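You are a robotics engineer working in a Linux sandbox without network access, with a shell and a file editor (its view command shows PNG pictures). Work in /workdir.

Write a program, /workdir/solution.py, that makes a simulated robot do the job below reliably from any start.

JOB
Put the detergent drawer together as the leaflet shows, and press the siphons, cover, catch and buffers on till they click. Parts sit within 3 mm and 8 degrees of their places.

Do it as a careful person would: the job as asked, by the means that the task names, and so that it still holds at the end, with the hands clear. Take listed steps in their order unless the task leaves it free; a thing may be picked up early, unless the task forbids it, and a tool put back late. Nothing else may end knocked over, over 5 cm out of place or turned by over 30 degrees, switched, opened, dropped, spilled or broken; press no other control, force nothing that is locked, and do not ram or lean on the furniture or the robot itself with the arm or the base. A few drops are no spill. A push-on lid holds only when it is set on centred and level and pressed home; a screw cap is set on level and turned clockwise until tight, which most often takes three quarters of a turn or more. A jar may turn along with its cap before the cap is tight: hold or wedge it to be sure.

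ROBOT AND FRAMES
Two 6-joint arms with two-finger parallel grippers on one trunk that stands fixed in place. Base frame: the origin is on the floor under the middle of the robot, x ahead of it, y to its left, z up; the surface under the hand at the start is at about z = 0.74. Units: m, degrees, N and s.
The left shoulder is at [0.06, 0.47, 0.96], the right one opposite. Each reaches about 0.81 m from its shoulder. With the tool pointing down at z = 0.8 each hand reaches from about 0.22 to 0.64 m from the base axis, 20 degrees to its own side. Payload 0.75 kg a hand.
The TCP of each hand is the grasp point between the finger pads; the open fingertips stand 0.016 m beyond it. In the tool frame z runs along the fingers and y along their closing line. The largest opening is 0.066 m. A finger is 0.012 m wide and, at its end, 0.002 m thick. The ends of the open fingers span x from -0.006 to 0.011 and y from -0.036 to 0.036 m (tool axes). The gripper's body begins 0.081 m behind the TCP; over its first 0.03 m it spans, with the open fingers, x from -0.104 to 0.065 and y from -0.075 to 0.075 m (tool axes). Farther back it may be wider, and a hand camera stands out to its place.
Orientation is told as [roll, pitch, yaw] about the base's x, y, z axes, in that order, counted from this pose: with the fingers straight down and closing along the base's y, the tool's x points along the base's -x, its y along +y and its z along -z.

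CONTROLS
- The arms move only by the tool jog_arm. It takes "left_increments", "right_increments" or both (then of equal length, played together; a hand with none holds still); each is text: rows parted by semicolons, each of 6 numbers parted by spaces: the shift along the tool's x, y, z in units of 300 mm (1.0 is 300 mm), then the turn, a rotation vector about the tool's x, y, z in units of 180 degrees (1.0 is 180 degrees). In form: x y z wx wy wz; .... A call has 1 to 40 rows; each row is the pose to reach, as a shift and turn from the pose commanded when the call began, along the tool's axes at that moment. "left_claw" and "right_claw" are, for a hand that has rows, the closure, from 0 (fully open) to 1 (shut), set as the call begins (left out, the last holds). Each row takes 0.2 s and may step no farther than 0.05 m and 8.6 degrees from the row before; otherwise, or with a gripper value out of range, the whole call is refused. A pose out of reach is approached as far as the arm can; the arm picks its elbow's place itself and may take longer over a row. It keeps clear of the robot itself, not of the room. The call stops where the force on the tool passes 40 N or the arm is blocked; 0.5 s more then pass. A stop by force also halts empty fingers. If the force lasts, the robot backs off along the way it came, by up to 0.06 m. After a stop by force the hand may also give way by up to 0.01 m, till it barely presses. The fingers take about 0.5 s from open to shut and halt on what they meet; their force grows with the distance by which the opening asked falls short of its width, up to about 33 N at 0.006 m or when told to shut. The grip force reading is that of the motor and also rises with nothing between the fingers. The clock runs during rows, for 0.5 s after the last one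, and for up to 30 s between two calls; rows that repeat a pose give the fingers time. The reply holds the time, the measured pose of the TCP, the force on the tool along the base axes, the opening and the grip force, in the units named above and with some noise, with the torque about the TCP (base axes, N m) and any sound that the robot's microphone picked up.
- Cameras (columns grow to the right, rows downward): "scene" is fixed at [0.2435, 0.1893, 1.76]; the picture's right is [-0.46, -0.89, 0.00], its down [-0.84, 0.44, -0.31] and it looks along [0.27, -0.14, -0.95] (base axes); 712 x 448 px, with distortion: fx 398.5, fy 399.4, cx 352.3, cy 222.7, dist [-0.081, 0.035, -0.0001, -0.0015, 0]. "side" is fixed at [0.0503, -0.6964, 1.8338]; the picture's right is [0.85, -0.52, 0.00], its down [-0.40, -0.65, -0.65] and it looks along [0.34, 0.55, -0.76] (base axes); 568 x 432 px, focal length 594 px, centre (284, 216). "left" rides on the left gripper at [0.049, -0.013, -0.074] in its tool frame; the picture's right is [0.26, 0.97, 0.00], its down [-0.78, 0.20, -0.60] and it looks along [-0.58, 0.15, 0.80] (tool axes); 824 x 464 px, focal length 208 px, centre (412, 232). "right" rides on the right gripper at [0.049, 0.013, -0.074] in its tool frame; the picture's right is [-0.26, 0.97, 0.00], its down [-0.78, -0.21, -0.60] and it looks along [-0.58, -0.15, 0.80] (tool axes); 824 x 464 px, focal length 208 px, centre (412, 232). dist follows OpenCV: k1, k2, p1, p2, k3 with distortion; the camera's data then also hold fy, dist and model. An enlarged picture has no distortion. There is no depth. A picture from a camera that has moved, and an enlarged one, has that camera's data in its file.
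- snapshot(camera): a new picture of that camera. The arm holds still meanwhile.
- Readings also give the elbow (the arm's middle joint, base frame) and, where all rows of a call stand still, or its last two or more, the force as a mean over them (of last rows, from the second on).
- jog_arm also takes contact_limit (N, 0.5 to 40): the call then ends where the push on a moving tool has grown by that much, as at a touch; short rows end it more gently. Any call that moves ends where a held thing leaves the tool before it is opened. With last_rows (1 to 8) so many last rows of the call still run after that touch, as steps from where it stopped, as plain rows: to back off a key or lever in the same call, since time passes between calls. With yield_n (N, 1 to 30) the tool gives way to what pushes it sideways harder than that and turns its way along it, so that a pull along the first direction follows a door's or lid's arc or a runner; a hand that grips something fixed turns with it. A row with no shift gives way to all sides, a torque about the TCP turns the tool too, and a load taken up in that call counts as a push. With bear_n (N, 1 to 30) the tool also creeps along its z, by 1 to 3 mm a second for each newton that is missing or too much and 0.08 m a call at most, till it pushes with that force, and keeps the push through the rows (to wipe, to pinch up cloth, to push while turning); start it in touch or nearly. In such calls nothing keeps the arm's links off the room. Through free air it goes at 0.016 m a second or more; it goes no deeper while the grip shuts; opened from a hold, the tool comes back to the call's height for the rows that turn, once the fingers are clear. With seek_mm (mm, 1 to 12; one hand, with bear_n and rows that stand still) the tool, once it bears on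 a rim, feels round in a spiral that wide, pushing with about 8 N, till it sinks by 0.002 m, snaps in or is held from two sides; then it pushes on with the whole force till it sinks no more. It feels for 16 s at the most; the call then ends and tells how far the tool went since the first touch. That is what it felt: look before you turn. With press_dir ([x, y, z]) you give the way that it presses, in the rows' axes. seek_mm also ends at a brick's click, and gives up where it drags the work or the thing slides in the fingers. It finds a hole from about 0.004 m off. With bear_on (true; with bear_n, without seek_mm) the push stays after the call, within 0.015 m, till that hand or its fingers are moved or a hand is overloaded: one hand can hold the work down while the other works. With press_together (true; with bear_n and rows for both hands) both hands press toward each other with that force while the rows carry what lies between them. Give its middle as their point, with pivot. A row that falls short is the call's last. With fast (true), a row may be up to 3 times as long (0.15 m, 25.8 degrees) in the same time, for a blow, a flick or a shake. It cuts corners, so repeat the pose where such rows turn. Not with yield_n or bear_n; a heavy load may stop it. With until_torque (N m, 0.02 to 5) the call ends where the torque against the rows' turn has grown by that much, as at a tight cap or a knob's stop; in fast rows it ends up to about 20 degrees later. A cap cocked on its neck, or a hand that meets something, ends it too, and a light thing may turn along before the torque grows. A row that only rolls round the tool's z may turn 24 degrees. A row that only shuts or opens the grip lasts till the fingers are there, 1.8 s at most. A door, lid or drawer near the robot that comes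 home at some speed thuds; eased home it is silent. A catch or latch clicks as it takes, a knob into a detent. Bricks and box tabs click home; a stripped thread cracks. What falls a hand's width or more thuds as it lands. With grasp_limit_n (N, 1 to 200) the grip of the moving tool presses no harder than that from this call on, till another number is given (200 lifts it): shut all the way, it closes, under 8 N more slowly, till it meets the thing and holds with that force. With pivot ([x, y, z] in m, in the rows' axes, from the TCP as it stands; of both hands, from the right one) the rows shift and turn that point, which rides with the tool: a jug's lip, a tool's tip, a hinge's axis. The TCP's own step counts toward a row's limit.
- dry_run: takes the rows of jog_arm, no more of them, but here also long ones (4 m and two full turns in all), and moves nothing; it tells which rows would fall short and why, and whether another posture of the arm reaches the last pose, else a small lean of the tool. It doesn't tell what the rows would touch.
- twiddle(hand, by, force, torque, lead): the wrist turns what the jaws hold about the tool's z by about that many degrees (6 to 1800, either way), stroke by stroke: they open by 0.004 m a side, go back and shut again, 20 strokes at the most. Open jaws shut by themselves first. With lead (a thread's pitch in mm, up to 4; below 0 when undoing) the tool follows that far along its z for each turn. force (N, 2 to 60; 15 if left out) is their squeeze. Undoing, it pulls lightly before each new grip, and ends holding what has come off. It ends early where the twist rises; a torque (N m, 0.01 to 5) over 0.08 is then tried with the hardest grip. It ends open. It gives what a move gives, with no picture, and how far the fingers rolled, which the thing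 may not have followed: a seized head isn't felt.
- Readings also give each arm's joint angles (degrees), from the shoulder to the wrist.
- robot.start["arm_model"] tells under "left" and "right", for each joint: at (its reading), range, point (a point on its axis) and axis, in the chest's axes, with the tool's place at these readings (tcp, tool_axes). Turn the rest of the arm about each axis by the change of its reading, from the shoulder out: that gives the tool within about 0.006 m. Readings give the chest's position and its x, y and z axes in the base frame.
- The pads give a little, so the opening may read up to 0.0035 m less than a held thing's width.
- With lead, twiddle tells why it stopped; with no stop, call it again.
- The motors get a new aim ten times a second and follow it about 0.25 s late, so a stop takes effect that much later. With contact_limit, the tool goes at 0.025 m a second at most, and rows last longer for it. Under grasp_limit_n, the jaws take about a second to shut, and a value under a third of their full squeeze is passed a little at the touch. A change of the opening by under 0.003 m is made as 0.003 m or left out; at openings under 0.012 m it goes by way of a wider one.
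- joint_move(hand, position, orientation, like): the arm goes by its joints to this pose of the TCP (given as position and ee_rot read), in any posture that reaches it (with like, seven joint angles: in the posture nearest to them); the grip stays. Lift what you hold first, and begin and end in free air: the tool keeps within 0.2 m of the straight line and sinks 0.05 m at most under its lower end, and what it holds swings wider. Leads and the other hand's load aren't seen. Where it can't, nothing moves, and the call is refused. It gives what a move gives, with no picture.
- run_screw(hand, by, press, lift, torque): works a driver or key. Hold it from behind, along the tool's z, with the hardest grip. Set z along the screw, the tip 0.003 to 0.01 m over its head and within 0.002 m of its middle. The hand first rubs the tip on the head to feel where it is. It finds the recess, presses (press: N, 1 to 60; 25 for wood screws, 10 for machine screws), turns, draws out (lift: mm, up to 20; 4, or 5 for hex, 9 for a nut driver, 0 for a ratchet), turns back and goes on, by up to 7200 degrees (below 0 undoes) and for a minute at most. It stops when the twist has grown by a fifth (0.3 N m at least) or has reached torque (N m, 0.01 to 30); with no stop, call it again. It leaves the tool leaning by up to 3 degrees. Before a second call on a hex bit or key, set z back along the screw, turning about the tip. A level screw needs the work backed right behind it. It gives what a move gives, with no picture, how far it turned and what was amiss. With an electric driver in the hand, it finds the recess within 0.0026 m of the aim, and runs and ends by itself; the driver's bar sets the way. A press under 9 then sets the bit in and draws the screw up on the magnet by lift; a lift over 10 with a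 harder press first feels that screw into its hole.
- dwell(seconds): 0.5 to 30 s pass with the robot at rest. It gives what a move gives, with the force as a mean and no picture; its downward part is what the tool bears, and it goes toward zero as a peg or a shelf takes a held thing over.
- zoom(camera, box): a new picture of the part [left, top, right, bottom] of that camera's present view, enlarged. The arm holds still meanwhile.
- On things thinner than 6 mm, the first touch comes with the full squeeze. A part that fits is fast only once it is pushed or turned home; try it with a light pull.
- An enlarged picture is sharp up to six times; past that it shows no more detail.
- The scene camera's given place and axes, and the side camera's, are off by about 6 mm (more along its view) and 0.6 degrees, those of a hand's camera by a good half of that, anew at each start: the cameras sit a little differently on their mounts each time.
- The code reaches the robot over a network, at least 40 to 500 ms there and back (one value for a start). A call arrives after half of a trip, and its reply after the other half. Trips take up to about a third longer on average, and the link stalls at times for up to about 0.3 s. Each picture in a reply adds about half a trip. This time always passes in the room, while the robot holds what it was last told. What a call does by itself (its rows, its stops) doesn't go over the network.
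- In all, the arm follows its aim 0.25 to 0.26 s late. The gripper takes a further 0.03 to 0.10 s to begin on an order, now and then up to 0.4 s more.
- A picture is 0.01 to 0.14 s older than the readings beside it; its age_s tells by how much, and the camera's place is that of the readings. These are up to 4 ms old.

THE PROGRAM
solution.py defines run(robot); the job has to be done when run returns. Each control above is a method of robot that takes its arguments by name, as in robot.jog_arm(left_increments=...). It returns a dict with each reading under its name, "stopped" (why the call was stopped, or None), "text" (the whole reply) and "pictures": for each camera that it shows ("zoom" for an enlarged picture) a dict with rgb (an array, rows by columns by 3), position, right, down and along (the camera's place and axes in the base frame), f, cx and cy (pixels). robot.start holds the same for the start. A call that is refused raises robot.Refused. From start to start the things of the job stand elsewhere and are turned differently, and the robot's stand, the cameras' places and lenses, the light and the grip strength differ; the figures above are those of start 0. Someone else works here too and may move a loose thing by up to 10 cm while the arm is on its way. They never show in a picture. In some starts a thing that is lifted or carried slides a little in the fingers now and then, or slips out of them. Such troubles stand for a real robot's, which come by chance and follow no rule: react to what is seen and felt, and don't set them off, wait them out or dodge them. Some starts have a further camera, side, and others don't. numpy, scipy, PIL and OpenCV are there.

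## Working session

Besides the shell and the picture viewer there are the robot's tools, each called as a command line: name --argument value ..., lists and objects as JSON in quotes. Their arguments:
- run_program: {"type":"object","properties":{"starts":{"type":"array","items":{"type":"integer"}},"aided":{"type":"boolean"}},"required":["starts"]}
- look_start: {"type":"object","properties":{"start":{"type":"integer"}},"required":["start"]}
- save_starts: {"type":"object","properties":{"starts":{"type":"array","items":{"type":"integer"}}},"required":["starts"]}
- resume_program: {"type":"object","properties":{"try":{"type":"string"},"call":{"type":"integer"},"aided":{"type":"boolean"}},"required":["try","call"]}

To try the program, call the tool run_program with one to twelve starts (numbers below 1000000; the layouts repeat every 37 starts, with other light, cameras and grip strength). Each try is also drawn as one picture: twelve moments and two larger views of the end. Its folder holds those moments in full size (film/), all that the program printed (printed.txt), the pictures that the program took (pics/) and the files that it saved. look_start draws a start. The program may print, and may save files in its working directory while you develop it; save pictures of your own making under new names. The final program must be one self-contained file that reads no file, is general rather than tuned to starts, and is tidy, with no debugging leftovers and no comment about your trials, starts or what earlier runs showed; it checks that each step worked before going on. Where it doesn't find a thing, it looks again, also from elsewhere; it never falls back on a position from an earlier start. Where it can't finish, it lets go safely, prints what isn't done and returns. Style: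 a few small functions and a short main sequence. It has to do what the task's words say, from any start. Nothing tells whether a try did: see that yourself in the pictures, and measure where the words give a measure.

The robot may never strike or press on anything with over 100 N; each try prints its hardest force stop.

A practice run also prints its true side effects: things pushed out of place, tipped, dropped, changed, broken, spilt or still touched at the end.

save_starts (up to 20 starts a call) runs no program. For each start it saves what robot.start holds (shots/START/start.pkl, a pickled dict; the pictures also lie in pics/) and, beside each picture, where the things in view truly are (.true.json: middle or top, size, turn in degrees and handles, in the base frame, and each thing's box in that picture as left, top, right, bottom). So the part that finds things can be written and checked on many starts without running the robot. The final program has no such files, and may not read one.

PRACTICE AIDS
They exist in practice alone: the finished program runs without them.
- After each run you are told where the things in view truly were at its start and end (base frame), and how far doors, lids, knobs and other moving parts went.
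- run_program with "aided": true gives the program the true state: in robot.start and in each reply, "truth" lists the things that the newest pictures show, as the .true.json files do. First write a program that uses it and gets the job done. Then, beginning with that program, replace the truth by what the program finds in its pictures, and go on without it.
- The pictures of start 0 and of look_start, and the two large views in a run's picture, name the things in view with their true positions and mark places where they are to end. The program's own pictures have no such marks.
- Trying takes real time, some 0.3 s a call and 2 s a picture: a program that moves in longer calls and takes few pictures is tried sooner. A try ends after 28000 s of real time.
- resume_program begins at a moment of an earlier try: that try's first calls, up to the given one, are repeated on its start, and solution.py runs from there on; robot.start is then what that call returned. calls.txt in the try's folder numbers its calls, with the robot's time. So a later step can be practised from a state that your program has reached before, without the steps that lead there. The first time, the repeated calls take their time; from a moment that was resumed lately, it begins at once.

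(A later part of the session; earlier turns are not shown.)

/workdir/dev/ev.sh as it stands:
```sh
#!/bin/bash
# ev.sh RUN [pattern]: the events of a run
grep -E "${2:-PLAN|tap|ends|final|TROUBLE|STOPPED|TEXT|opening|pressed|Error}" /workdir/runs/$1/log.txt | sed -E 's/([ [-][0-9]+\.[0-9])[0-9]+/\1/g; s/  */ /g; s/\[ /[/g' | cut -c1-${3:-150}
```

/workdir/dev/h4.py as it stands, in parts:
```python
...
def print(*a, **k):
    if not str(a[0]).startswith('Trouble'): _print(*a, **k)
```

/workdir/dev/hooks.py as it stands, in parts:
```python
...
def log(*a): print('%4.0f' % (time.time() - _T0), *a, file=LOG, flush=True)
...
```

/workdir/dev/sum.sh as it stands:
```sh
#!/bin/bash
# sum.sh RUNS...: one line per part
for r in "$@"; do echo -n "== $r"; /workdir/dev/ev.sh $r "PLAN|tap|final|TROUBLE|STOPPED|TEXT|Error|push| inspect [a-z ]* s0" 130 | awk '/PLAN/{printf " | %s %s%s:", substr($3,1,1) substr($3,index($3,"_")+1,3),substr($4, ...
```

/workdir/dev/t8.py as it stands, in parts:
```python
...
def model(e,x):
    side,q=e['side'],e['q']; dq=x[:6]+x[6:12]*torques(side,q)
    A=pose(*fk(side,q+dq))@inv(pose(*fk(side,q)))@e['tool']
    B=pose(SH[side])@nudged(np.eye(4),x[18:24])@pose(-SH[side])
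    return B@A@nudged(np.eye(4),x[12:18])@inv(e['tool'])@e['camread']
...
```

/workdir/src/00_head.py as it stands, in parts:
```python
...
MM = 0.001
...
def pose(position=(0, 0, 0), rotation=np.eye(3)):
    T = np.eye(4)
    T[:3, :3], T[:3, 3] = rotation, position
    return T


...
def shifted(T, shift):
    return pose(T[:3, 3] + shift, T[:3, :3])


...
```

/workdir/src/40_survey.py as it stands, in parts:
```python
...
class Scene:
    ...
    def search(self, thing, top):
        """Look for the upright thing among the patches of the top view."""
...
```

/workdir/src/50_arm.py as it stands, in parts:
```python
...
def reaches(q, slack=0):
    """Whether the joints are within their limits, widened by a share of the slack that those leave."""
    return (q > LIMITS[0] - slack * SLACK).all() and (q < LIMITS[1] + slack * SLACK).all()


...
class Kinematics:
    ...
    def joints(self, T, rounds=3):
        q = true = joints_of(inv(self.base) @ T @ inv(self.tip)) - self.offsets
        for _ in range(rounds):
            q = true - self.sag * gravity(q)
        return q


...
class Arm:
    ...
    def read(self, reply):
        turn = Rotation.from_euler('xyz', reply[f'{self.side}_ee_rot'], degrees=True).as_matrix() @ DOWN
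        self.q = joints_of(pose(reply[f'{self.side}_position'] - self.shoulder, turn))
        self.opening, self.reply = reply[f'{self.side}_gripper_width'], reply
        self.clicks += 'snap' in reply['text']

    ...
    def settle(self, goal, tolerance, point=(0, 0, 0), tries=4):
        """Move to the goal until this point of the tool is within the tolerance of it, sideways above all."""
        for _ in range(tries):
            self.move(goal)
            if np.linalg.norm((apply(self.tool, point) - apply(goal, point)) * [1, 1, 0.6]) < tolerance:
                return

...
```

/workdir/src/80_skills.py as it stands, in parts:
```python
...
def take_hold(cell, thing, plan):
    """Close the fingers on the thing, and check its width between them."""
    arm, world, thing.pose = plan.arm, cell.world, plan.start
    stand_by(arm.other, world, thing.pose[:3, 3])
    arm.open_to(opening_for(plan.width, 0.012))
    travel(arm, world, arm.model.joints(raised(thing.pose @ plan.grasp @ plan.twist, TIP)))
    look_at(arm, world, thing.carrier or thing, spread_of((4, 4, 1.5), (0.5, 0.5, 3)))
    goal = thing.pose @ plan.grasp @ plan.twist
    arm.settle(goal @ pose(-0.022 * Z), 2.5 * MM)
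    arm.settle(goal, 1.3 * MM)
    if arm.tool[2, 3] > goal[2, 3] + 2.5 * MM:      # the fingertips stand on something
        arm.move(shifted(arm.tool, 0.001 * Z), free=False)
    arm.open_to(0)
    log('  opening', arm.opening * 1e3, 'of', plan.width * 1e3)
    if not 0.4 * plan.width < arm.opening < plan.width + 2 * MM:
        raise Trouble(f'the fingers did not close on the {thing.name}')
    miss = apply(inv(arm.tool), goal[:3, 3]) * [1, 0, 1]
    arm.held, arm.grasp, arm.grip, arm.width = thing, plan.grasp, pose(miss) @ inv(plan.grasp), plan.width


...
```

```bash
cd /workdir; dev/sum.sh $(ls runs | grep -E "^04[45]") | sed -E 's/ I[0-9]+\[? ?[0-9.]*,? ?[0-9.]*\]?//g; s/ -?[0-9.]+\/-?[0-9.]+//g' | cut -c1-420; grep -B14 -m1 TROUBLE runs/045_start81/log.txt | cut -c1-170
```

```text
== 044_start75 | fdiv l-8:t I.68[0.5,0.0] | fdiv r0:t I.82[0.4,0.1] | ndiv l-8:t I.66[0.3,0.1] | ggat r-24:t I.58[1.1,0.5] | ybaf r-40:t I.63[1.2,0.9] | psip r0:t I.392.1,] @14 | bsip r0:t I.39[1.9,1.7] @10 | ccov r0:t @14 | ssie r-36:t I.72[1.2,1.1] | fbuf r0:t @14 | nbuf r0: << 922 TROUBLE the fingers did not close on the near buffer >> | nbuf r0:t @18 | ccat r0:t @14 | ffro l-16:t I.84[1.0,0.2]
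== 045_start76 | fdiv l0:t I.75[0.3,0.2] | ndiv l0:tt I.64[0.4,0.3] | ggat r-24:t I.61[1.0,0.6] | ybaf r-36:t I.63[1.4,1.3] | psip r-32:t I.50[0.4,1.2] @10 | bsip r-4:t I.53[2.1,2.2] @6 | ccov r0:t @10 | ssie r-8:t I.74[1.7,1.0] | fbuf r0:t @10 | nbuf r0:tt @14 | ccat r0:t @14 | ffro l0:t I.79[1.0,0.5]
== 045_start77 | fdiv l0:t I.720.2,] | ndiv l0:t I.57[0.7,0.3] | ggat r-24:t I.540.8,] | ybaf r-36:t I.56[0.9,1.4] | psip r-24:t I.35[0.5,1.4] @14 | bsip r0:t I.37[1.8,3.0] @10 | ccov r0:tt @14 | ssie r-8:t I.69[1.9,0.7] | fbuf r0:t @10 | nbuf r0:t @10 | ccat r0:t @18 | ffro l-4:t I.65[1.2,0.7]
== 045_start78 | fdiv l-12:t I.57[0.4,0.3] | fdiv r0:t I.72[0.6,0.2] | ndiv l-12:tt I.57[0.5,0.2] | ggat r-20:t I.520.4,] | ybaf r-32:t I.52[0.8,1.1] | psip r0:t I.25[0.7,1.7] @10 | bsip r0:t I.36[2.2,2.9] | ccov r0:t @10 | ssie r-16:t I.67[1.3,0.5] | fbuf r0:t @14 | nbuf r0:t @14 | ccat r0:t @10 | ffro l-16:t I.67[0.6,0.2]
== 045_start79 | fdiv l0:t I.71[0.2,0.1] | ndiv l0:t I.57[0.3,0.1] | ggat r-20:t I.47[0.7,0.7] | ybaf r-36:t I.54[1.1,1.3] | psip r-32:tt I.37[0.3,1.9] @14 | bsip r-4:t I.38[2.9,3.1] @10 | ccov r0:tttt @10 | ssie r-8:t I.64[1.0,0.4] | fbuf r0:t @10 | nbuf r0:t @10 | ccat r0:t @18 | ffro l0:t I.74[0.9,0.4]
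== 045_start80 | fdiv l-8:t I.59[2.2,2.3] | fdiv r0:t I.790.2,] | ndiv l-8:t I.62[0.2,0.4] | ggat r-16:t I.54[1.1,0.8] | ybaf r-32:t I.64[0.7,1.2] | psip r0:t I.393.1,] @10 | bsip r0:t I.38[2.0,2.2] @14 | ccov r0:t @14 | ssie r-24:t I.71[0.6,1.0] | fbuf r0:t @14 | nbuf r0:t @10 | ccat r0:t @18 | ffro l-20:t I.69[0.5,0.1]
== 045_start81 | fdiv l-32: << 206 TROUBLE the left arm does not reach >> | fdiv l-32: << 259 TROUBLE the left arm does not reach >> | fdiv l-32: << 313 TROUBLE the left arm does not reach >> | fdiv l-8:t I.63[0.6,0.2] | fdiv r0:t I.800.2,] | ndiv l-8:t I.66[0.3,0.2] | ggat r-4:t I.40[1.0,0.4] | ybaf r-16:t I.61[0.8,0.9] | psip r0:t I.35[1.9,2.9] @14 | bsip r-32:t I.46[0.8,1.9] @10 | ccov r0:t @6 | ssie r0:t I.71[0.5
== 045_start82 | fdiv l0:t I.75[0.4,0.0] | ndiv l0:t I.62[0.3,0.4] | ggat r-8:t I.39[0.6,0.3] | ybaf r-24:t I.51[1.2,1.3] | psip r-20:t I.31[0.7,1.2] @14 | bsip r0:t I.38[2.2,3.2] @18 | ccov r0:t @10 | ssie r0:t I.61[1.4,0.4] | fbuf r0:t @10 | nbuf r0:t @14 | ccat r0:t @22 | ffro l-4:t I.81[0.6,0.3]
== 045_start83 | fdiv l0:t I.71[0.1,0.1] | ndiv l0:tt I.55[0.4,0.3] | ggat r-16:t I.42[1.1,0.5] | ybaf r-32:t I.51[1.6,1.4] | psip r24:t I.21[1.1,0.2] @10 | bsip r0:t I.33[2.4,3.0] @6 | ccov r-8:t @10 | ssie r-40:t I.59[0.9,0.5] | fbuf r0:t @14 | nbuf r0: <<1117 TROUBLE the fingers did not close on the near buffer >> | nbuf r0:t @18 | ccat r0:t @14 | ffro l0:t I.70[0.1,0.1]
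== 045_start84 | fdiv l-8:t I.610.2,] | fdiv r0:t I.800.2,] | ndiv l-8:tt I.630.3,] | ggat r-20:t I.55[0.8,0.3] | ybaf r-32:t I.61[1.6,1.2] | psip r0:t I.29[0.8,0.2] @10 | bsip r0:t I.44[1.6,2.4] @18 | ccov r0:t @10 | ssie r-16:t I.69[1.1,1.1] | fbuf r0: <<1058 TROUBLE the fingers did not close on the far buffer >> | fbuf r0:t @10 | nbuf r0:t @6 | ccat r0:t @18 | ffro l-24:t I.65[1.0,0.5]
== 045_start86 | fdiv l0:t I.78[0.3,0.1] | ndiv l0:t I.64[0.5,0.1] | ggat r-20:t I.52[1.2,0.5] | ybaf r-32:t I.56[1.,1.4] | psip r-24:t I.39[0.5,1.3] @6 | bsip r0:t I.39[1.7,3.0] @14 | ccov r0:t @6 | ssie r-28:t I.65[1.8,0.6] | fbuf r0:t @10 | nbuf r0:t @14 | ccat r0:t @10 | ffro l-4:t I.78[0.9,0.6]
 177    move r 6 q [ 53.  35.  82.   2.  63. -36.] err [-0.2 -0.3 -0.2] dq [ 0.02 -0.01  0.04 -0.06  0.04  0.08] 
 181    move l 17 q [ 24. -31. 121.  -0.  90.  24.] err [-0.8 -0.8  0.5] dq [-0.31 -0.26  0.08  0.18  0.11 -0.4 ] 
 186    move r 24 q [-24. -31. 121.   0.  90. -24.] err [ 0.5 -1.   0.1] dq [-0.28 -0.11  0.05  0.07 -0.35 -0.28] 
 187   fit 70 measure drawer s0.77 n809 [ 0.9 -1.   0.2] [ 0.  -1.2 -0.5] 0.4s
 187   fit 71 measure drawer s0.35 n369 [ 0.9 -6.9  1.4] [-0.  -1.2 -0.5] 0.3s
 188   fit 72 measure drawer s0.77 n811 [ 0.7 23.   0.1] [ 0.  -1.2 -0.5] 0.4s
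 188   fit 73 measure drawer s0.48 n495 [ 0.8 -0.9  0.9] [-0.1 -1.2 -0.4] 0.3s
 188   fit 74 measure drawer s0.37 n383 [ 0.7 -1.4  0.3] [ 0.4 -1.2 -0.4] 0.4s
 189   fit 75 measure drawer s0.38 n393 [ 0.8 -8.   1.6] [-1.6 -1.3 -0.6] 0.4s
 189 PLAN far_divider left cost 10.8 lean -32 [-17.88  -0.    46.11] 0.004 True
 195    move r 16 q [ 13. -32. 140.   7.  69. -51.] err [ 1.2 -0.4  1.7] dq [-0.21 -0.08 -0.28 -0.    0.14  0.03] 
 205    move l 35 q [-33.  63.  33. -18. 111. 147.] err [ 0.8 -0.3  1.3] dq [ 0.    0.12 -0.54  0.03  0.27 -0.24] 
 206   fit 76 look_at divider holder s0.73 n45 [-0.7  0.7  1.4] [ 0.3 -0.2  0. ] 0.1s
 206   fit 77 look_at divider holder s0.81 n65 [ 0.3 -0.   0.1] [ 0.1  0.  -0.1] 0.1s
 206 TROUBLE the left arm does not reach ['  File "solution.py", line 863, in move']
```

```bash
cd /workdir; for r in 044_start75 045_start83 045_start84; do echo == $r; grep -B9 -m1 TROUBLE runs/$r/log.txt | grep -v "move l" | cut -c1-150; grep -A60 -m1 TROUBLE runs/$r/log.txt | grep -E "look_at (near|far)|opening" | head -3| cut -c1-120; done; grep -A60 "PLAN cover" runs/045_start79/log.txt | grep -E "tap|ends|fit_part" | cut -c1-120 | head -24
```

```text
== 044_start75
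 916    move r 16 q [ 23.  25. 100.  -0.  56.  -7.] err [ 1.6 -0.2  0.4] dq [-0.07 -0.04 -0.03 -0.1  -0.32  0.02] 
 917   fit 419 look_at near buffer s0.74 n64 [-1.8 -1.4  0.1] [-0.1  0.5 -0.2] 0.1s
 917   fit 420 look_at near buffer s0.74 n64 [ 0.  -0.  -0.1] [-0.   0.1  0. ] 0.1s
 919    move r 5 q [ 23.  31. 102.  -0.  48.  -7.] err [-0.1 -0.5  0.1] dq [-0.02 -0.15  0.25 -0.08 -0.31 -0.07] 
 919    move r 2 q [ 23.  34. 102.  -0.  45.  -7.] err [-0.7 -0.9 -1.4] dq [-0.07  0.2  -0.02 -0.04  0.13 -0.04] 
 920    move r 1 q [ 23.  34. 102.  -0.  45.  -7.] err [1.1 1.  0.3] dq [ 0.08 -0.04 -0.01 -0.05 -0.35  0.21] 
 920    move r 1 q [ 23.  34. 102.  -0.  45.  -7.] err [1.3 0.8 0.4] dq [-0.05 -0.08  0.03  0.24 -0.43 -0.33] 
 921    move r 1 q [ 23.  34. 102.  -0.  45.  -7.] err [0.7 0.5 0.4] dq [ 0.   -0.03 -0.05  0.05 -0.11 -0.03] 
 922   opening 0.0 of 18.000000000000004
 922 TROUBLE the fingers did not close on the near buffer ['  File "solution.py", line 1458, in take_hold']
 952   fit 434 look_at near buffer s0.74 n64 [-0.6  0.1  0.4] [-0.   0.7 -0.8] 0.0s
 952   fit 435 look_at near buffer s0.75 n64 [-0.   0.  -0.1] [-0.   0.1 -0.1] 0.0s
 956   opening 14.5 of 18.000000000000004
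== 045_start83
1107 PLAN near_buffer right cost 0.2 lean 0 [ 0.  -2.5 19.5] 0.018000000000000002 True
1111    move r 15 q [42. 29. 93.  2. 56.  4.] err [-1.  -1.3 -1.7] dq [-0.03  0.07  0.26 -0.03 -0.06  0.1 ] 
1112   fit 379 look_at near buffer s0.71 n58 [0.6 0.5 0.3] [-0.3  0.5 -0.2] 0.1s
1112   fit 380 look_at near buffer s0.71 n58 [ 0.   0.  -0.1] [-0.1  0.1 -0.1] 0.1s
1114    move r 5 q [42. 35. 93.  2. 50.  4.] err [-0.8 -0.7 -1.2] dq [ 0.04  0.12  0.06 -0.11  0.07 -0.05] 
1115    move r 2 q [42. 38. 94.  2. 47.  4.] err [1.7 0.8 1.1] dq [-0.07 -0.16  0.04  0.01 -0.44 -0.02] 
1115    move r 1 q [42. 38. 94.  2. 47.  4.] err [-0.8 -1.2 -1.6] dq [-0.08  0.18  0.04  0.11  0.12 -0.08] 
1116    move r 1 q [42. 38. 94.  2. 47.  4.] err [-0.2 -0.8 -0.1] dq [-0.03 -0.01  0.05 -0.06  0.11  0.08] 
1117   opening 0.0 of 18.000000000000004
1117 TROUBLE the fingers did not close on the near buffer ['  File "solution.py", line 1458, in take_hold']
1157   fit 394 look_at near buffer s0.68 n56 [0.2 0.8 0.6] [-0.5  0.5  0.2] 0.2s
1157   fit 395 look_at near buffer s0.68 n56 [ 0.   0.  -0.1] [-0.1  0.1  0. ] 0.2s
1161   opening 13.799999999999999 of 18.000000000000004
== 045_start84
1043   inspect sieve s0.69 n263 [1.19 1.19]
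1043 CHECKPOINT sieve call 470
1046 PLAN far_buffer right cost 0.3 lean 0 [ 0.   2.5 19.5] 0.018000000000000002 True
1052    move r 12 q [ 19.  21. 107.  -3.  52.   5.] err [ 0.4 -0.2  0.5] dq [-0.09  0.03 -0.17  0.1   0.21 -0.31] 
1053   fit 411 look_at far buffer s0.77 n63 [-0.8 -0.4 -0.6] [ 0.2  0.5 -0.8] 0.0s
1053   fit 412 look_at far buffer s0.77 n63 [ 0.   0.  -0.1] [ 0.   0.1 -0.2] 0.1s
1056    move r 5 q [ 19.  28. 108.  -2.  44.   6.] err [ 0.3  0.2 -0.7] dq [ 0.04  0.05  0.11 -0.06 -0.38 -0.11] 
1057    move r 2 q [ 19.  31. 108.  -2.  41.   6.] err [-0.3 -0.4 -0.2] dq [-0.04  0.08 -0.12  0.02  0.29 -0.18] 
1058   opening 0.0 of 18.000000000000004
1058 TROUBLE the fingers did not close on the far buffer ['  File "solution.py", line 1458, in take_hold']
1092   fit 427 look_at far buffer s0.77 n63 [ 1.  -0.4 -0.3] [0.3 0.5 0.2] 0.2s
1092   fit 428 look_at far buffer s0.77 n63 [ 0.  -0.  -0.1] [0.  0.1 0. ] 0.1s
1095   opening 14.7 of 18.000000000000004
 717   fit 313 fit_part cover s0.47 n170 [ 0.6  0.  -0.4] [-0.  -0.7  0.1] 0.1s
 717   fit 314 fit_part cover s0.48 n170 [ 0.6  0.  -0.4] [-0.  -0.7  0.1] 0.2s
 724   fit 319 fit_part cover s0.57 n211 [-1.  -0.1 -0.3] [-0.4  1.4 -0.2] 0.1s
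 724   fit 320 fit_part cover s0.57 n213 [-1.  -0.1 -0.3] [-0.4  1.4 -0.2] 0.2s
 729   tap cover [-1.25  0.77 -2.86  0.33  0.22 -0.03]
 737   fit 325 fit_part cover s0.43 n155 [0.9 0.  0.5] [-0.  -1.2  0.1] 0.1s
 737   fit 326 fit_part cover s0.47 n176 [-1.9 -0.1  0.3] [-0.1 -0.1  0.1] 0.2s
 741   tap cover [-1.11  1.76 -2.12  0.44  0.5   0.03]
 748   fit 331 fit_part cover s0.56 n206 [-0.9 -0.1 -0.3] [-0.4  0.9 -0.1] 0.1s
 748   fit 332 fit_part cover s0.56 n206 [-0.9 -0.1 -0.3] [-0.4  1.  -0.1] 0.2s
 752   tap cover [-1.16  0.26 -3.12  0.21  0.26 -0.04]
 760   fit 337 fit_part cover s0.48 n176 [ 0.9 -0.   0.6] [-0.6 -1.  -0.1] 0.3s
 760   fit 338 fit_part cover s0.48 n176 [ 0.9 -0.   0.6] [-0.6 -1.  -0.1] 0.4s
 760   ends -3.283636447124927 -2.30301872310661
 768   fit 343 fit_part cover s0.41 n148 [-0.  0.  0.] [-0.3 -0.3  0.1] 0.1s
 768   fit 344 fit_part cover s0.44 n165 [-1.8 -0.2  1.3] [ 0.9 -3.1  0.3] 0.2s
```

```bash
cd /workdir; python3 - <<'E'
def sub(f,a,b):
    s=open('src/'+f).read(); assert a in s,(f,a); open('src/'+f,'w').write(s.replace(a,b))
sub('80_skills.py','''    arm.settle(goal @ pose(-0.022 * Z), 2.5 * MM)
''','''    behind = goal @ pose(-0.022 * Z)
    arm.settle(behind if reaches(arm.model.joints(behind), 0.5) else shifted(goal, 0.022 * Z), 2.5 * MM)
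''')
E
cat src/00_head.py src/40_survey.py
```

```text
"""Assemble the detergent drawer with two arms.

Known shapes are fitted to the edges in the pictures. The scene camera finds the parts; the hand
cameras calibrate the arms on the drawer, and measure each part in the fingers and over its seat.
Lengths are metres unless a name or a comment says mm; poses are 4 x 4 matrices.
"""
import collections
import functools
import itertools

import cv2
import numpy as np
from scipy.ndimage import gaussian_filter, gaussian_filter1d, label, maximum_filter, maximum_filter1d, minimum_filter, sum_labels
from scipy.optimize import least_squares
from scipy.spatial import ConvexHull, cKDTree
from scipy.spatial.transform import Rotation

MM = 0.001
DEG = np.pi / 180
X, Y, Z = np.eye(3)
RANDOM = np.random.default_rng(0)


class Trouble(Exception):
    """A step that did not work."""


# ---------------------------------------------------------------- poses

def rot(vector):
    return Rotation.from_rotvec(vector).as_matrix()


def rotvec(matrix):
    return Rotation.from_matrix(matrix).as_rotvec()


def pose(position=(0, 0, 0), rotation=np.eye(3)):
    T = np.eye(4)
    T[:3, :3], T[:3, 3] = rotation, position
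    return T


def inv(T):
    return pose(-T[:3, :3].T @ T[:3, 3], T[:3, :3].T)


def apply(T, points):
    return np.asarray(points) @ T[:3, :3].T + T[:3, 3]


def unit(v):
    return v / np.maximum(np.linalg.norm(v, axis=-1, keepdims=True), 1e-12)


def nudged(T, step):
    """T shifted by step[:3] and turned about its own origin by step[3:], in the outer axes."""
    return pose(T[:3, 3] + step[:3], rot(step[3:]) @ T[:3, :3])


def shifted(T, shift):
    return pose(T[:3, 3] + shift, T[:3, :3])


def gap(A, B):
    """The step that nudges B onto A."""
    return np.r_[A[:3, 3] - B[:3, 3], rotvec(A[:3, :3] @ B[:3, :3].T)]


def yaw_of(T):
    return np.arctan2(T[1, 0], T[0, 0])


# ---------------------------------------------------------------- finding things with the scene camera

AREA = (0.26, 0.98), (-0.62, 0.62)
STRIPS = (-0.52, 0.54), (-0.6, -0.1), (-0.25, 0.25), (0.1, 0.6)
KINDS = {GREY: 0, WHITE: 1, STEEL: 2, DARK: 2, BLACK: 2, TEAL: 2, WOOD: 3, ORANGE: 3, YELLOW: 4, GREEN: 5, PINK: 6, BLUE: 7}
SHADES = {GREY: (0.68, 0.85, 1.05), WHITE: (0.8, 1.1), STEEL: (0.5,), WOOD: (0.5, 0.7, 0.9), YELLOW: (0.55, 0.75, 1)}


def grid(xs, ys, step, height=TABLE):
    return np.stack(np.meshgrid(np.arange(*xs, step), np.arange(*ys, step), [height], indexing='ij'), -1)[:, :, 0]


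def spread_of(shift, turn):
    """A spread along the axes, from mm and degrees."""
    return np.diag(np.r_[np.multiply(shift, MM), np.multiply(turn, DEG)])


def tones(colours):
    """The colours in a space where hue counts for more than shade."""
    logs = np.log(np.asarray(colours) + 8.0)
    return logs - 0.65 * logs.mean(-1, keepdims=True)


def kinds_of(rgb):
    """The kinds of the nearest known colours, on a table that looks GREY."""
    samples, kinds = zip(*[(np.multiply(colour, shade) + gloss, kind) for colour, kind in KINDS.items()
                           for shade in SHADES.get(colour, (0.6, 0.85))
                           for gloss in ((0, 45) if np.ptp(colour) > 100 and shade > 0.75 else (0,))])
    return np.array(kinds, np.uint8)[cKDTree(tones(samples)).query(tones(rgb))[1]]


def middle(polygon):
    moments = cv2.moments(polygon)
    return np.array([moments['m10'], moments['m01']], np.float32) / max(moments['m00'], 1e-9)


class TopView:
    """A view of the table laid out flat (x down, y to the right), sorted into kinds of colour."""
    STEP = 1.5 * MM

    def __init__(self, view):
        self.eye, points = view.pose[:3, 3], grid(*AREA, self.STEP)
        pixels = view.project(points)
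        rgb, seen = np.maximum(view.colours(pixels), 1), view.inside(pixels)
        x, y = points[..., 0], points[..., 1]
        terms = np.stack([x ** i * y ** j for i in range(3) for j in range(4 - i)], -1)
        bare = seen & (x > 0.3) & (x < 0.8) & (abs(y) < 0.55)
        light = np.median(rgb[bare], axis=0)
        for tolerance in (0.2, 0.12, 0.08, 0.06):
            use = bare & (abs(np.log(rgb / light)).max(-1) < tolerance)
            light = np.exp(terms @ np.linalg.lstsq(terms[use][::7], np.log(rgb[use][::7]), rcond=None)[0])
        self.first, self.kinds = points[0, 0], kinds_of(rgb / light * GREY) * seen

    def place(self, cells):
        return self.first + np.insert(np.asarray(cells, float)[..., ::-1], 2, 0, axis=-1) * self.STEP

    def outline(self, corners):
        """The polygon of cells that these corner points hide from the camera."""
        rays = corners - self.eye
        shadow = self.eye + rays * (TABLE - self.eye[2]) / rays[:, 2:]
        return cv2.convexHull(((shadow - self.first)[:, 1::-1] / self.STEP).astype(np.float32))

    def erase(self, thing, wholly=False):
        """Rub out what a thing that has been found accounts for."""
        for solid in thing.solids:
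            polygon, covered = np.rint(self.outline(apply(thing.pose, solid.corners))).astype(np.int32), np.zeros_like(self.kinds)
            cv2.polylines(cv2.fillConvexPoly(covered, polygon, 1), [polygon], True, 1, 5)
            self.kinds[(covered > 0) & (wholly | (self.kinds == KINDS.get(tuple(solid.colour))))] = 0

    def blobs(self, thing):
        """Outlines of the patches that have the thing's main colour, with gaps of up to thing.patchy closed."""
        size = int(thing.patchy / self.STEP) | 1
        mask = (self.kinds == KINDS[tuple(thing.solids[0].colour)]).astype(np.uint8)
        mask = cv2.morphologyEx(mask, cv2.MORPH_CLOSE, cv2.getStructuringElement(cv2.MORPH_ELLIPSE, (size, size)))
        return cv2.findContours(mask, cv2.RETR_EXTERNAL, cv2.CHAIN_APPROX_NONE)[0]

    def candidates(self, thing):
        """The few poses at which the outline of the upright thing covers a patch of its colour best."""
        rest = pose(thing.base * Z)
        corners = apply(rest, thing.corners[ConvexHull(thing.corners).vertices])
        found = []
        for blob in self.blobs(thing):
            patch = cv2.convexHull(blob).astype(np.float32)
            area, centre = cv2.contourArea(patch), self.place(middle(patch))
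            tries = []
            for yaw in np.arange(0, 180, 3) * DEG if area > 8 else ():
                polygon = self.outline(corners @ rot(-yaw * Z) + centre)
                shift, own = middle(patch) - middle(polygon), cv2.contourArea(polygon)
                common = cv2.intersectConvexConvex(patch, polygon + shift)[0]
                tries.append((common / (area + own - common), pose(self.place(middle(patch) + shift), rot(yaw * Z)) @ rest))
            found += sorted(tries, key=lambda pair: -pair[0])[:1]
        return [T for overlap, T in sorted(found, key=lambda pair: -pair[0])[:3] if overlap > 0.15]

    def leaflet_pose(self, leaflet):
        """The pose of the leaflet, from the near edge of the largest white patch."""
        edge = self.place(max(self.blobs(leaflet), key=cv2.contourArea)[:, 0])
        votes = []
        for yaw in np.arange(-30, 30, 0.5) * DEG:
            depth = edge @ rot(yaw * Z)[:, 0]
            front = depth < np.median(depth)
            counts, bounds = np.histogram(depth[front], np.arange(0, 1.2, 0.004))
            votes.append((counts.max(), yaw, bounds[counts.argmax()] + 0.002))
        _, yaw, foot = max(votes)
        local = edge @ rot(yaw * Z)
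        along = local[abs(local[:, 0] - foot) < 0.004, 1]
        return pose(rot(yaw * Z) @ [foot, np.median(along), TABLE], rot(yaw * Z))


def enlarged(robot, camera, eye_pose, points, most):
    """A view of these points by the named camera, which is at eye_pose, enlarged at most so many times."""
    lens = robot.start['pictures'][camera]
    local = apply(inv(eye_pose), points)
    flat = local[:, :2] / np.maximum(local[:, 2:], 0.01)
    squares = np.minimum((flat ** 2).sum(1, keepdims=True), 1.5)
    k1, k2 = lens.get('dist', (0, 0))[:2]
    pixels = [lens['cx'], lens['cy']] + lens['f'] * flat * (1 + k1 * squares + k2 * squares ** 2)
    size = np.array(lens['rgb'].shape[1::-1])
    low, high = np.clip(pixels.min(0), 0, size), np.clip(pixels.max(0), 0, size)
    span = size * np.clip(((high - low) / size).max(), 1 / most, 1)
    corner = np.clip((low + high - span) / 2, 0, size - span)
    return View(robot.zoom(camera=camera, box=[int(v) for v in (*corner, *(corner + span))])['pictures']['zoom'], eye_pose)


def around(thing, T, margin):
    """The corners of a box round the thing."""
    bounds = np.c_[thing.corners.min(0) - [margin, margin, 0], thing.corners.max(0) + [margin, margin, 0]]
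    return apply(T, list(itertools.product(*bounds)))


class Scene:
    """A camera that overlooks the table from the pose eye, and finds things on it."""

    def __init__(self, robot, world, camera, eye):
        self.robot, self.world, self.camera, self.eye = robot, world, camera, eye

    def view(self, points):
        return enlarged(self.robot, self.camera, self.eye, points, 6)

    def guesses(self, thing, T):
        """The poses to try for a thing that seems to be at T, and the holder that it stands in, if any."""
        carrier = None
        for holder in self.world.holders if thing in self.world.parts and thing.base else ():
            for y in (-0.024, 0.024) if holder.pose is not None else ():
                slot = holder.pose @ pose((0, y, thing.base))
                if np.linalg.norm(slot[:3, 3] - T[:3, 3]) < 0.022:
                    T, carrier = slot, holder
        if thing in self.world.parts and carrier is None:
            T = shifted(T, -thing.base * Z)
        sides = np.ptp(thing.corners, axis=0)[:2]
        quarters = range(0, 4 // thing.turns, 1 if sides.max() < 1.5 * sides.min() else 2) if thing.turns else (0,)
        return [nudged(T, np.r_[0, 0, 0, k * np.pi / 2 * Z]) for k in quarters], carrier

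    def measure(self, thing, guesses, height=0.7, tilt=0):
        """The best fit of the thing near these poses, in an enlarged picture."""
        view = self.view(around(thing, guesses[0], 0.025))
        spread = spread_of((6, 6, height), (tilt, tilt, min(8, 0.005 / thing.radius / DEG) * (thing.turns > 0)))
        fits = [Fit([view], thing.solids, guess, spread, self.world.supposing(thing, guess), spacing=4) for guess in guesses]
        return max(fits, key=lambda fit: fit.score * fit.count)

    def search(self, thing, top):
        """Look for the upright thing among the patches of the top view."""
        for T in top.candidates(thing):
            guesses, carrier = self.guesses(thing, T)
            fit = self.measure(thing, guesses)
            if fit.score > 0.4:
                thing.pose, thing.carrier = fit.pose, carrier
                return top.erase(thing)

    def top_view(self, ys=STRIPS[0]):
        """The table between these y, without the leaflet."""
        top, leaflet = TopView(self.view([(x, y, TABLE) for x in (0.28, 0.82) for y in ys])), self.world.leaflet
        if leaflet.pose is not None:
            top.erase(leaflet, wholly=True)
        return top

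    def find_drawer(self, height=2, tilt=1):
        """Measure the drawer where it was last, or else wherever a patch looks like it; tell whether it was seen."""
        drawer = self.world.drawer
        patches = (T for ys in STRIPS for T in self.top_view(ys).candidates(drawer))
        for T in itertools.chain([drawer.pose] * (drawer.pose is not None), patches):
            guesses = [shifted(G, shift * G[:3, 0]) for G in self.guesses(drawer, T)[0] for shift in (0, -0.024, 0.024)]
            fit = self.measure(drawer, guesses, height, tilt)
            if fit.score > 0.58:
                self.world.put(drawer, fit.pose)
                return True
        return False

    def level(self):
        """Correct the camera's pose, so that the drawer lies level at its known height; then find the leaflet."""
        drawer, leaflet = self.world.drawer, self.world.leaflet
        if not self.find_drawer(height=12, tilt=0.6):
            raise Trouble('the drawer is not to be seen')
        level = pose([*drawer.pose[:2, 3], TABLE + drawer.base], rot(yaw_of(drawer.pose) * Z))
        self.eye, drawer.pose, leaflet.pose = level @ inv(drawer.pose) @ self.eye, level, None
        top = self.top_view()
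        top.erase(drawer)
        leaflet.pose = top.leaflet_pose(leaflet)

    def survey(self):
        """Find all that stands outside the drawer anew, looking closer for what does not show at first."""
        world = self.world
        by_size = sorted(world.parts, key=lambda part: -np.ptp(part.corners, axis=0).prod())
        missing = [world.mat] * (world.mat.pose is None) + world.holders + [p for p in by_size if p.carrier is not world.drawer]
        for thing in missing:
            thing.pose = thing.carrier = None
        missing = [thing for thing in missing if not thing.fallen]
        for ys in STRIPS:
            top = self.top_view(ys)
            for thing in world.things:
                if thing.pose is not None:
                    top.erase(thing)
            for thing in missing:
                self.search(thing, top)
            missing = [thing for thing in missing if thing.pose is None]
            if not missing:
                break
```

```bash
cd /workdir; python3 - <<'E'
import glob,re,numpy as np,collections
S=collections.defaultdict(list)
for f in glob.glob('/workdir/runs/04[345]*/log.txt')+glob.glob('/workdir/runs/037*/log.txt'):
    prev=None; best=None
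    for l in list(open(f))+['x']:
        m=re.search(r'fit \d+ measure (\D+) s([\d.]+) n(\d+)',l); name=m.group(1) if m else None
        if name!=prev and prev: S[prev].append(best[1]); best=None
        if m:
            s,n=float(m.group(2)),int(m.group(3)); best=max(best or (0,0),(s*n,s))
        prev=name
for k,v in S.items(): v=np.sort(v); print(k,len(v),v[:7],np.median(v))
L=collections.defaultdict(list)
for f in glob.glob('/workdir/runs/04[45]*/log.txt')+glob.glob('/workdir/runs/037*/log.txt'):
    for l in open(f):
        m=re.search(r'fit \d+ look_at (\D+) s([\d.]+) n(\d+)',l)
        if m: L[m.group(1)].append((float(m.group(2)),int(m.group(3))))
for k,v in L.items(): v=np.array(v); print('look',k,len(v),np.sort(v[:,0])[:4],np.sort(v[:,1])[:3])
E
grep -h "learn" runs/04[45]*/log.txt | awk '$4==6{print $3}' | sort | uniq -c; grep -h moved runs/04[45]*/log.txt | awk '{print $3}' | sort -n | tail -3
```

```text
drawer 203 [0.75 0.76 0.77 0.77 0.77 0.77 0.77] 0.83
mat 21 [0.86 0.87 0.88 0.89 0.9  0.9  0.91] 0.92
divider holder 112 [0.09 0.09 0.39 0.52 0.52 0.54 0.55] 0.7
gate holder 110 [0.45 0.45 0.46 0.47 0.47 0.47 0.48] 0.68
front 106 [0.61 0.66 0.67 0.67 0.67 0.67 0.7 ] 0.73
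sieve 75 [0.7  0.72 0.72 0.72 0.72 0.72 0.72] 0.76
far divider 24 [0.73 0.77 0.78 0.79 0.81 0.84 0.88] 0.895
near divider 26 [0.37 0.37 0.58 0.77 0.82 0.84 0.85] 0.89
cover 68 [0.73 0.73 0.73 0.73 0.73 0.73 0.73] 0.8
green gate 25 [0.57 0.62 0.63 0.63 0.63 0.63 0.64] 0.68
yellow baffle 35 [0.68 0.68 0.68 0.68 0.68 0.69 0.7 ] 0.73
pink siphon 41 [0.58 0.58 0.58 0.58 0.59 0.59 0.59] 0.63
blue siphon 61 [0.5  0.51 0.51 0.51 0.53 0.57 0.58] 0.62
catch 102 [0.58 0.59 0.59 0.61 0.62 0.62 0.62] 0.67
far buffer 82 [0.76 0.77 0.78 0.78 0.78 0.78 0.78] 0.83
near buffer 87 [0.77 0.78 0.78 0.78 0.78 0.78 0.78] 0.82
look drawer 2328 [0.53 0.53 0.55 0.56] [54. 54. 57.]
look divider holder 70 [0.5  0.5  0.51 0.53] [35. 41. 43.]
look gate holder 68 [0.52 0.53 0.54 0.55] [31. 32. 33.]
look pink siphon 34 [0.46 0.47 0.47 0.47] [20. 20. 22.]
look blue siphon 32 [0.42 0.43 0.47 0.47] [22. 22. 23.]
look cover 32 [0.63 0.63 0.63 0.63] [96. 96. 97.]
look sieve 32 [0.57 0.58 0.59 0.59] [175. 175. 176.]
look far buffer 44 [0.69 0.69 0.71 0.71] [55. 55. 56.]
look near buffer 44 [0.68 0.68 0.69 0.7 ] [55. 56. 56.]
look catch 32 [0.57 0.57 0.62 0.62] [77. 77. 78.]
look front 32 [0.61 0.61 0.64 0.64] [161. 162. 172.]
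look far divider 4 [0.86 0.86 0.88 0.89] [185. 185. 196.]
look near divider 2 [0.85 0.86] [207. 207.]
     44 6
0.3594135155485927
0.5525774389394349
0.5751718661195577
```

```bash
cd /workdir && ls && wc -l src/* && cat dev/build.sh
```

```text
__pycache__
bak
dev
pics
runs
shots
solution.py
src
start0
v
   72 src/00_head.py
   55 src/10_shapes.py
  190 src/20_vision.py
  152 src/30_things.py
  217 src/40_survey.py
  213 src/50_arm.py
  159 src/60_plan.py
   98 src/70_calibrate.py
  100 src/75_looking.py
  166 src/77_finding.py
  320 src/80_skills.py
  134 src/85_handover.py
   95 src/90_main.py
 1971 total
#!/bin/bash
# usage: build.sh [main file]   (no argument: final program)
cd /workdir; if [ -z "$1" ]; then cat src/*.py | grep -vE '^\s*(h = [^;]*; )?(log|dump)\(|^\s*T0 = arm.tool$' > solution.py; else cat src/*.py dev/hooks.py $1 > solution.py; fi; python3 -m py_compile solution.py && wc -l solution.py
```

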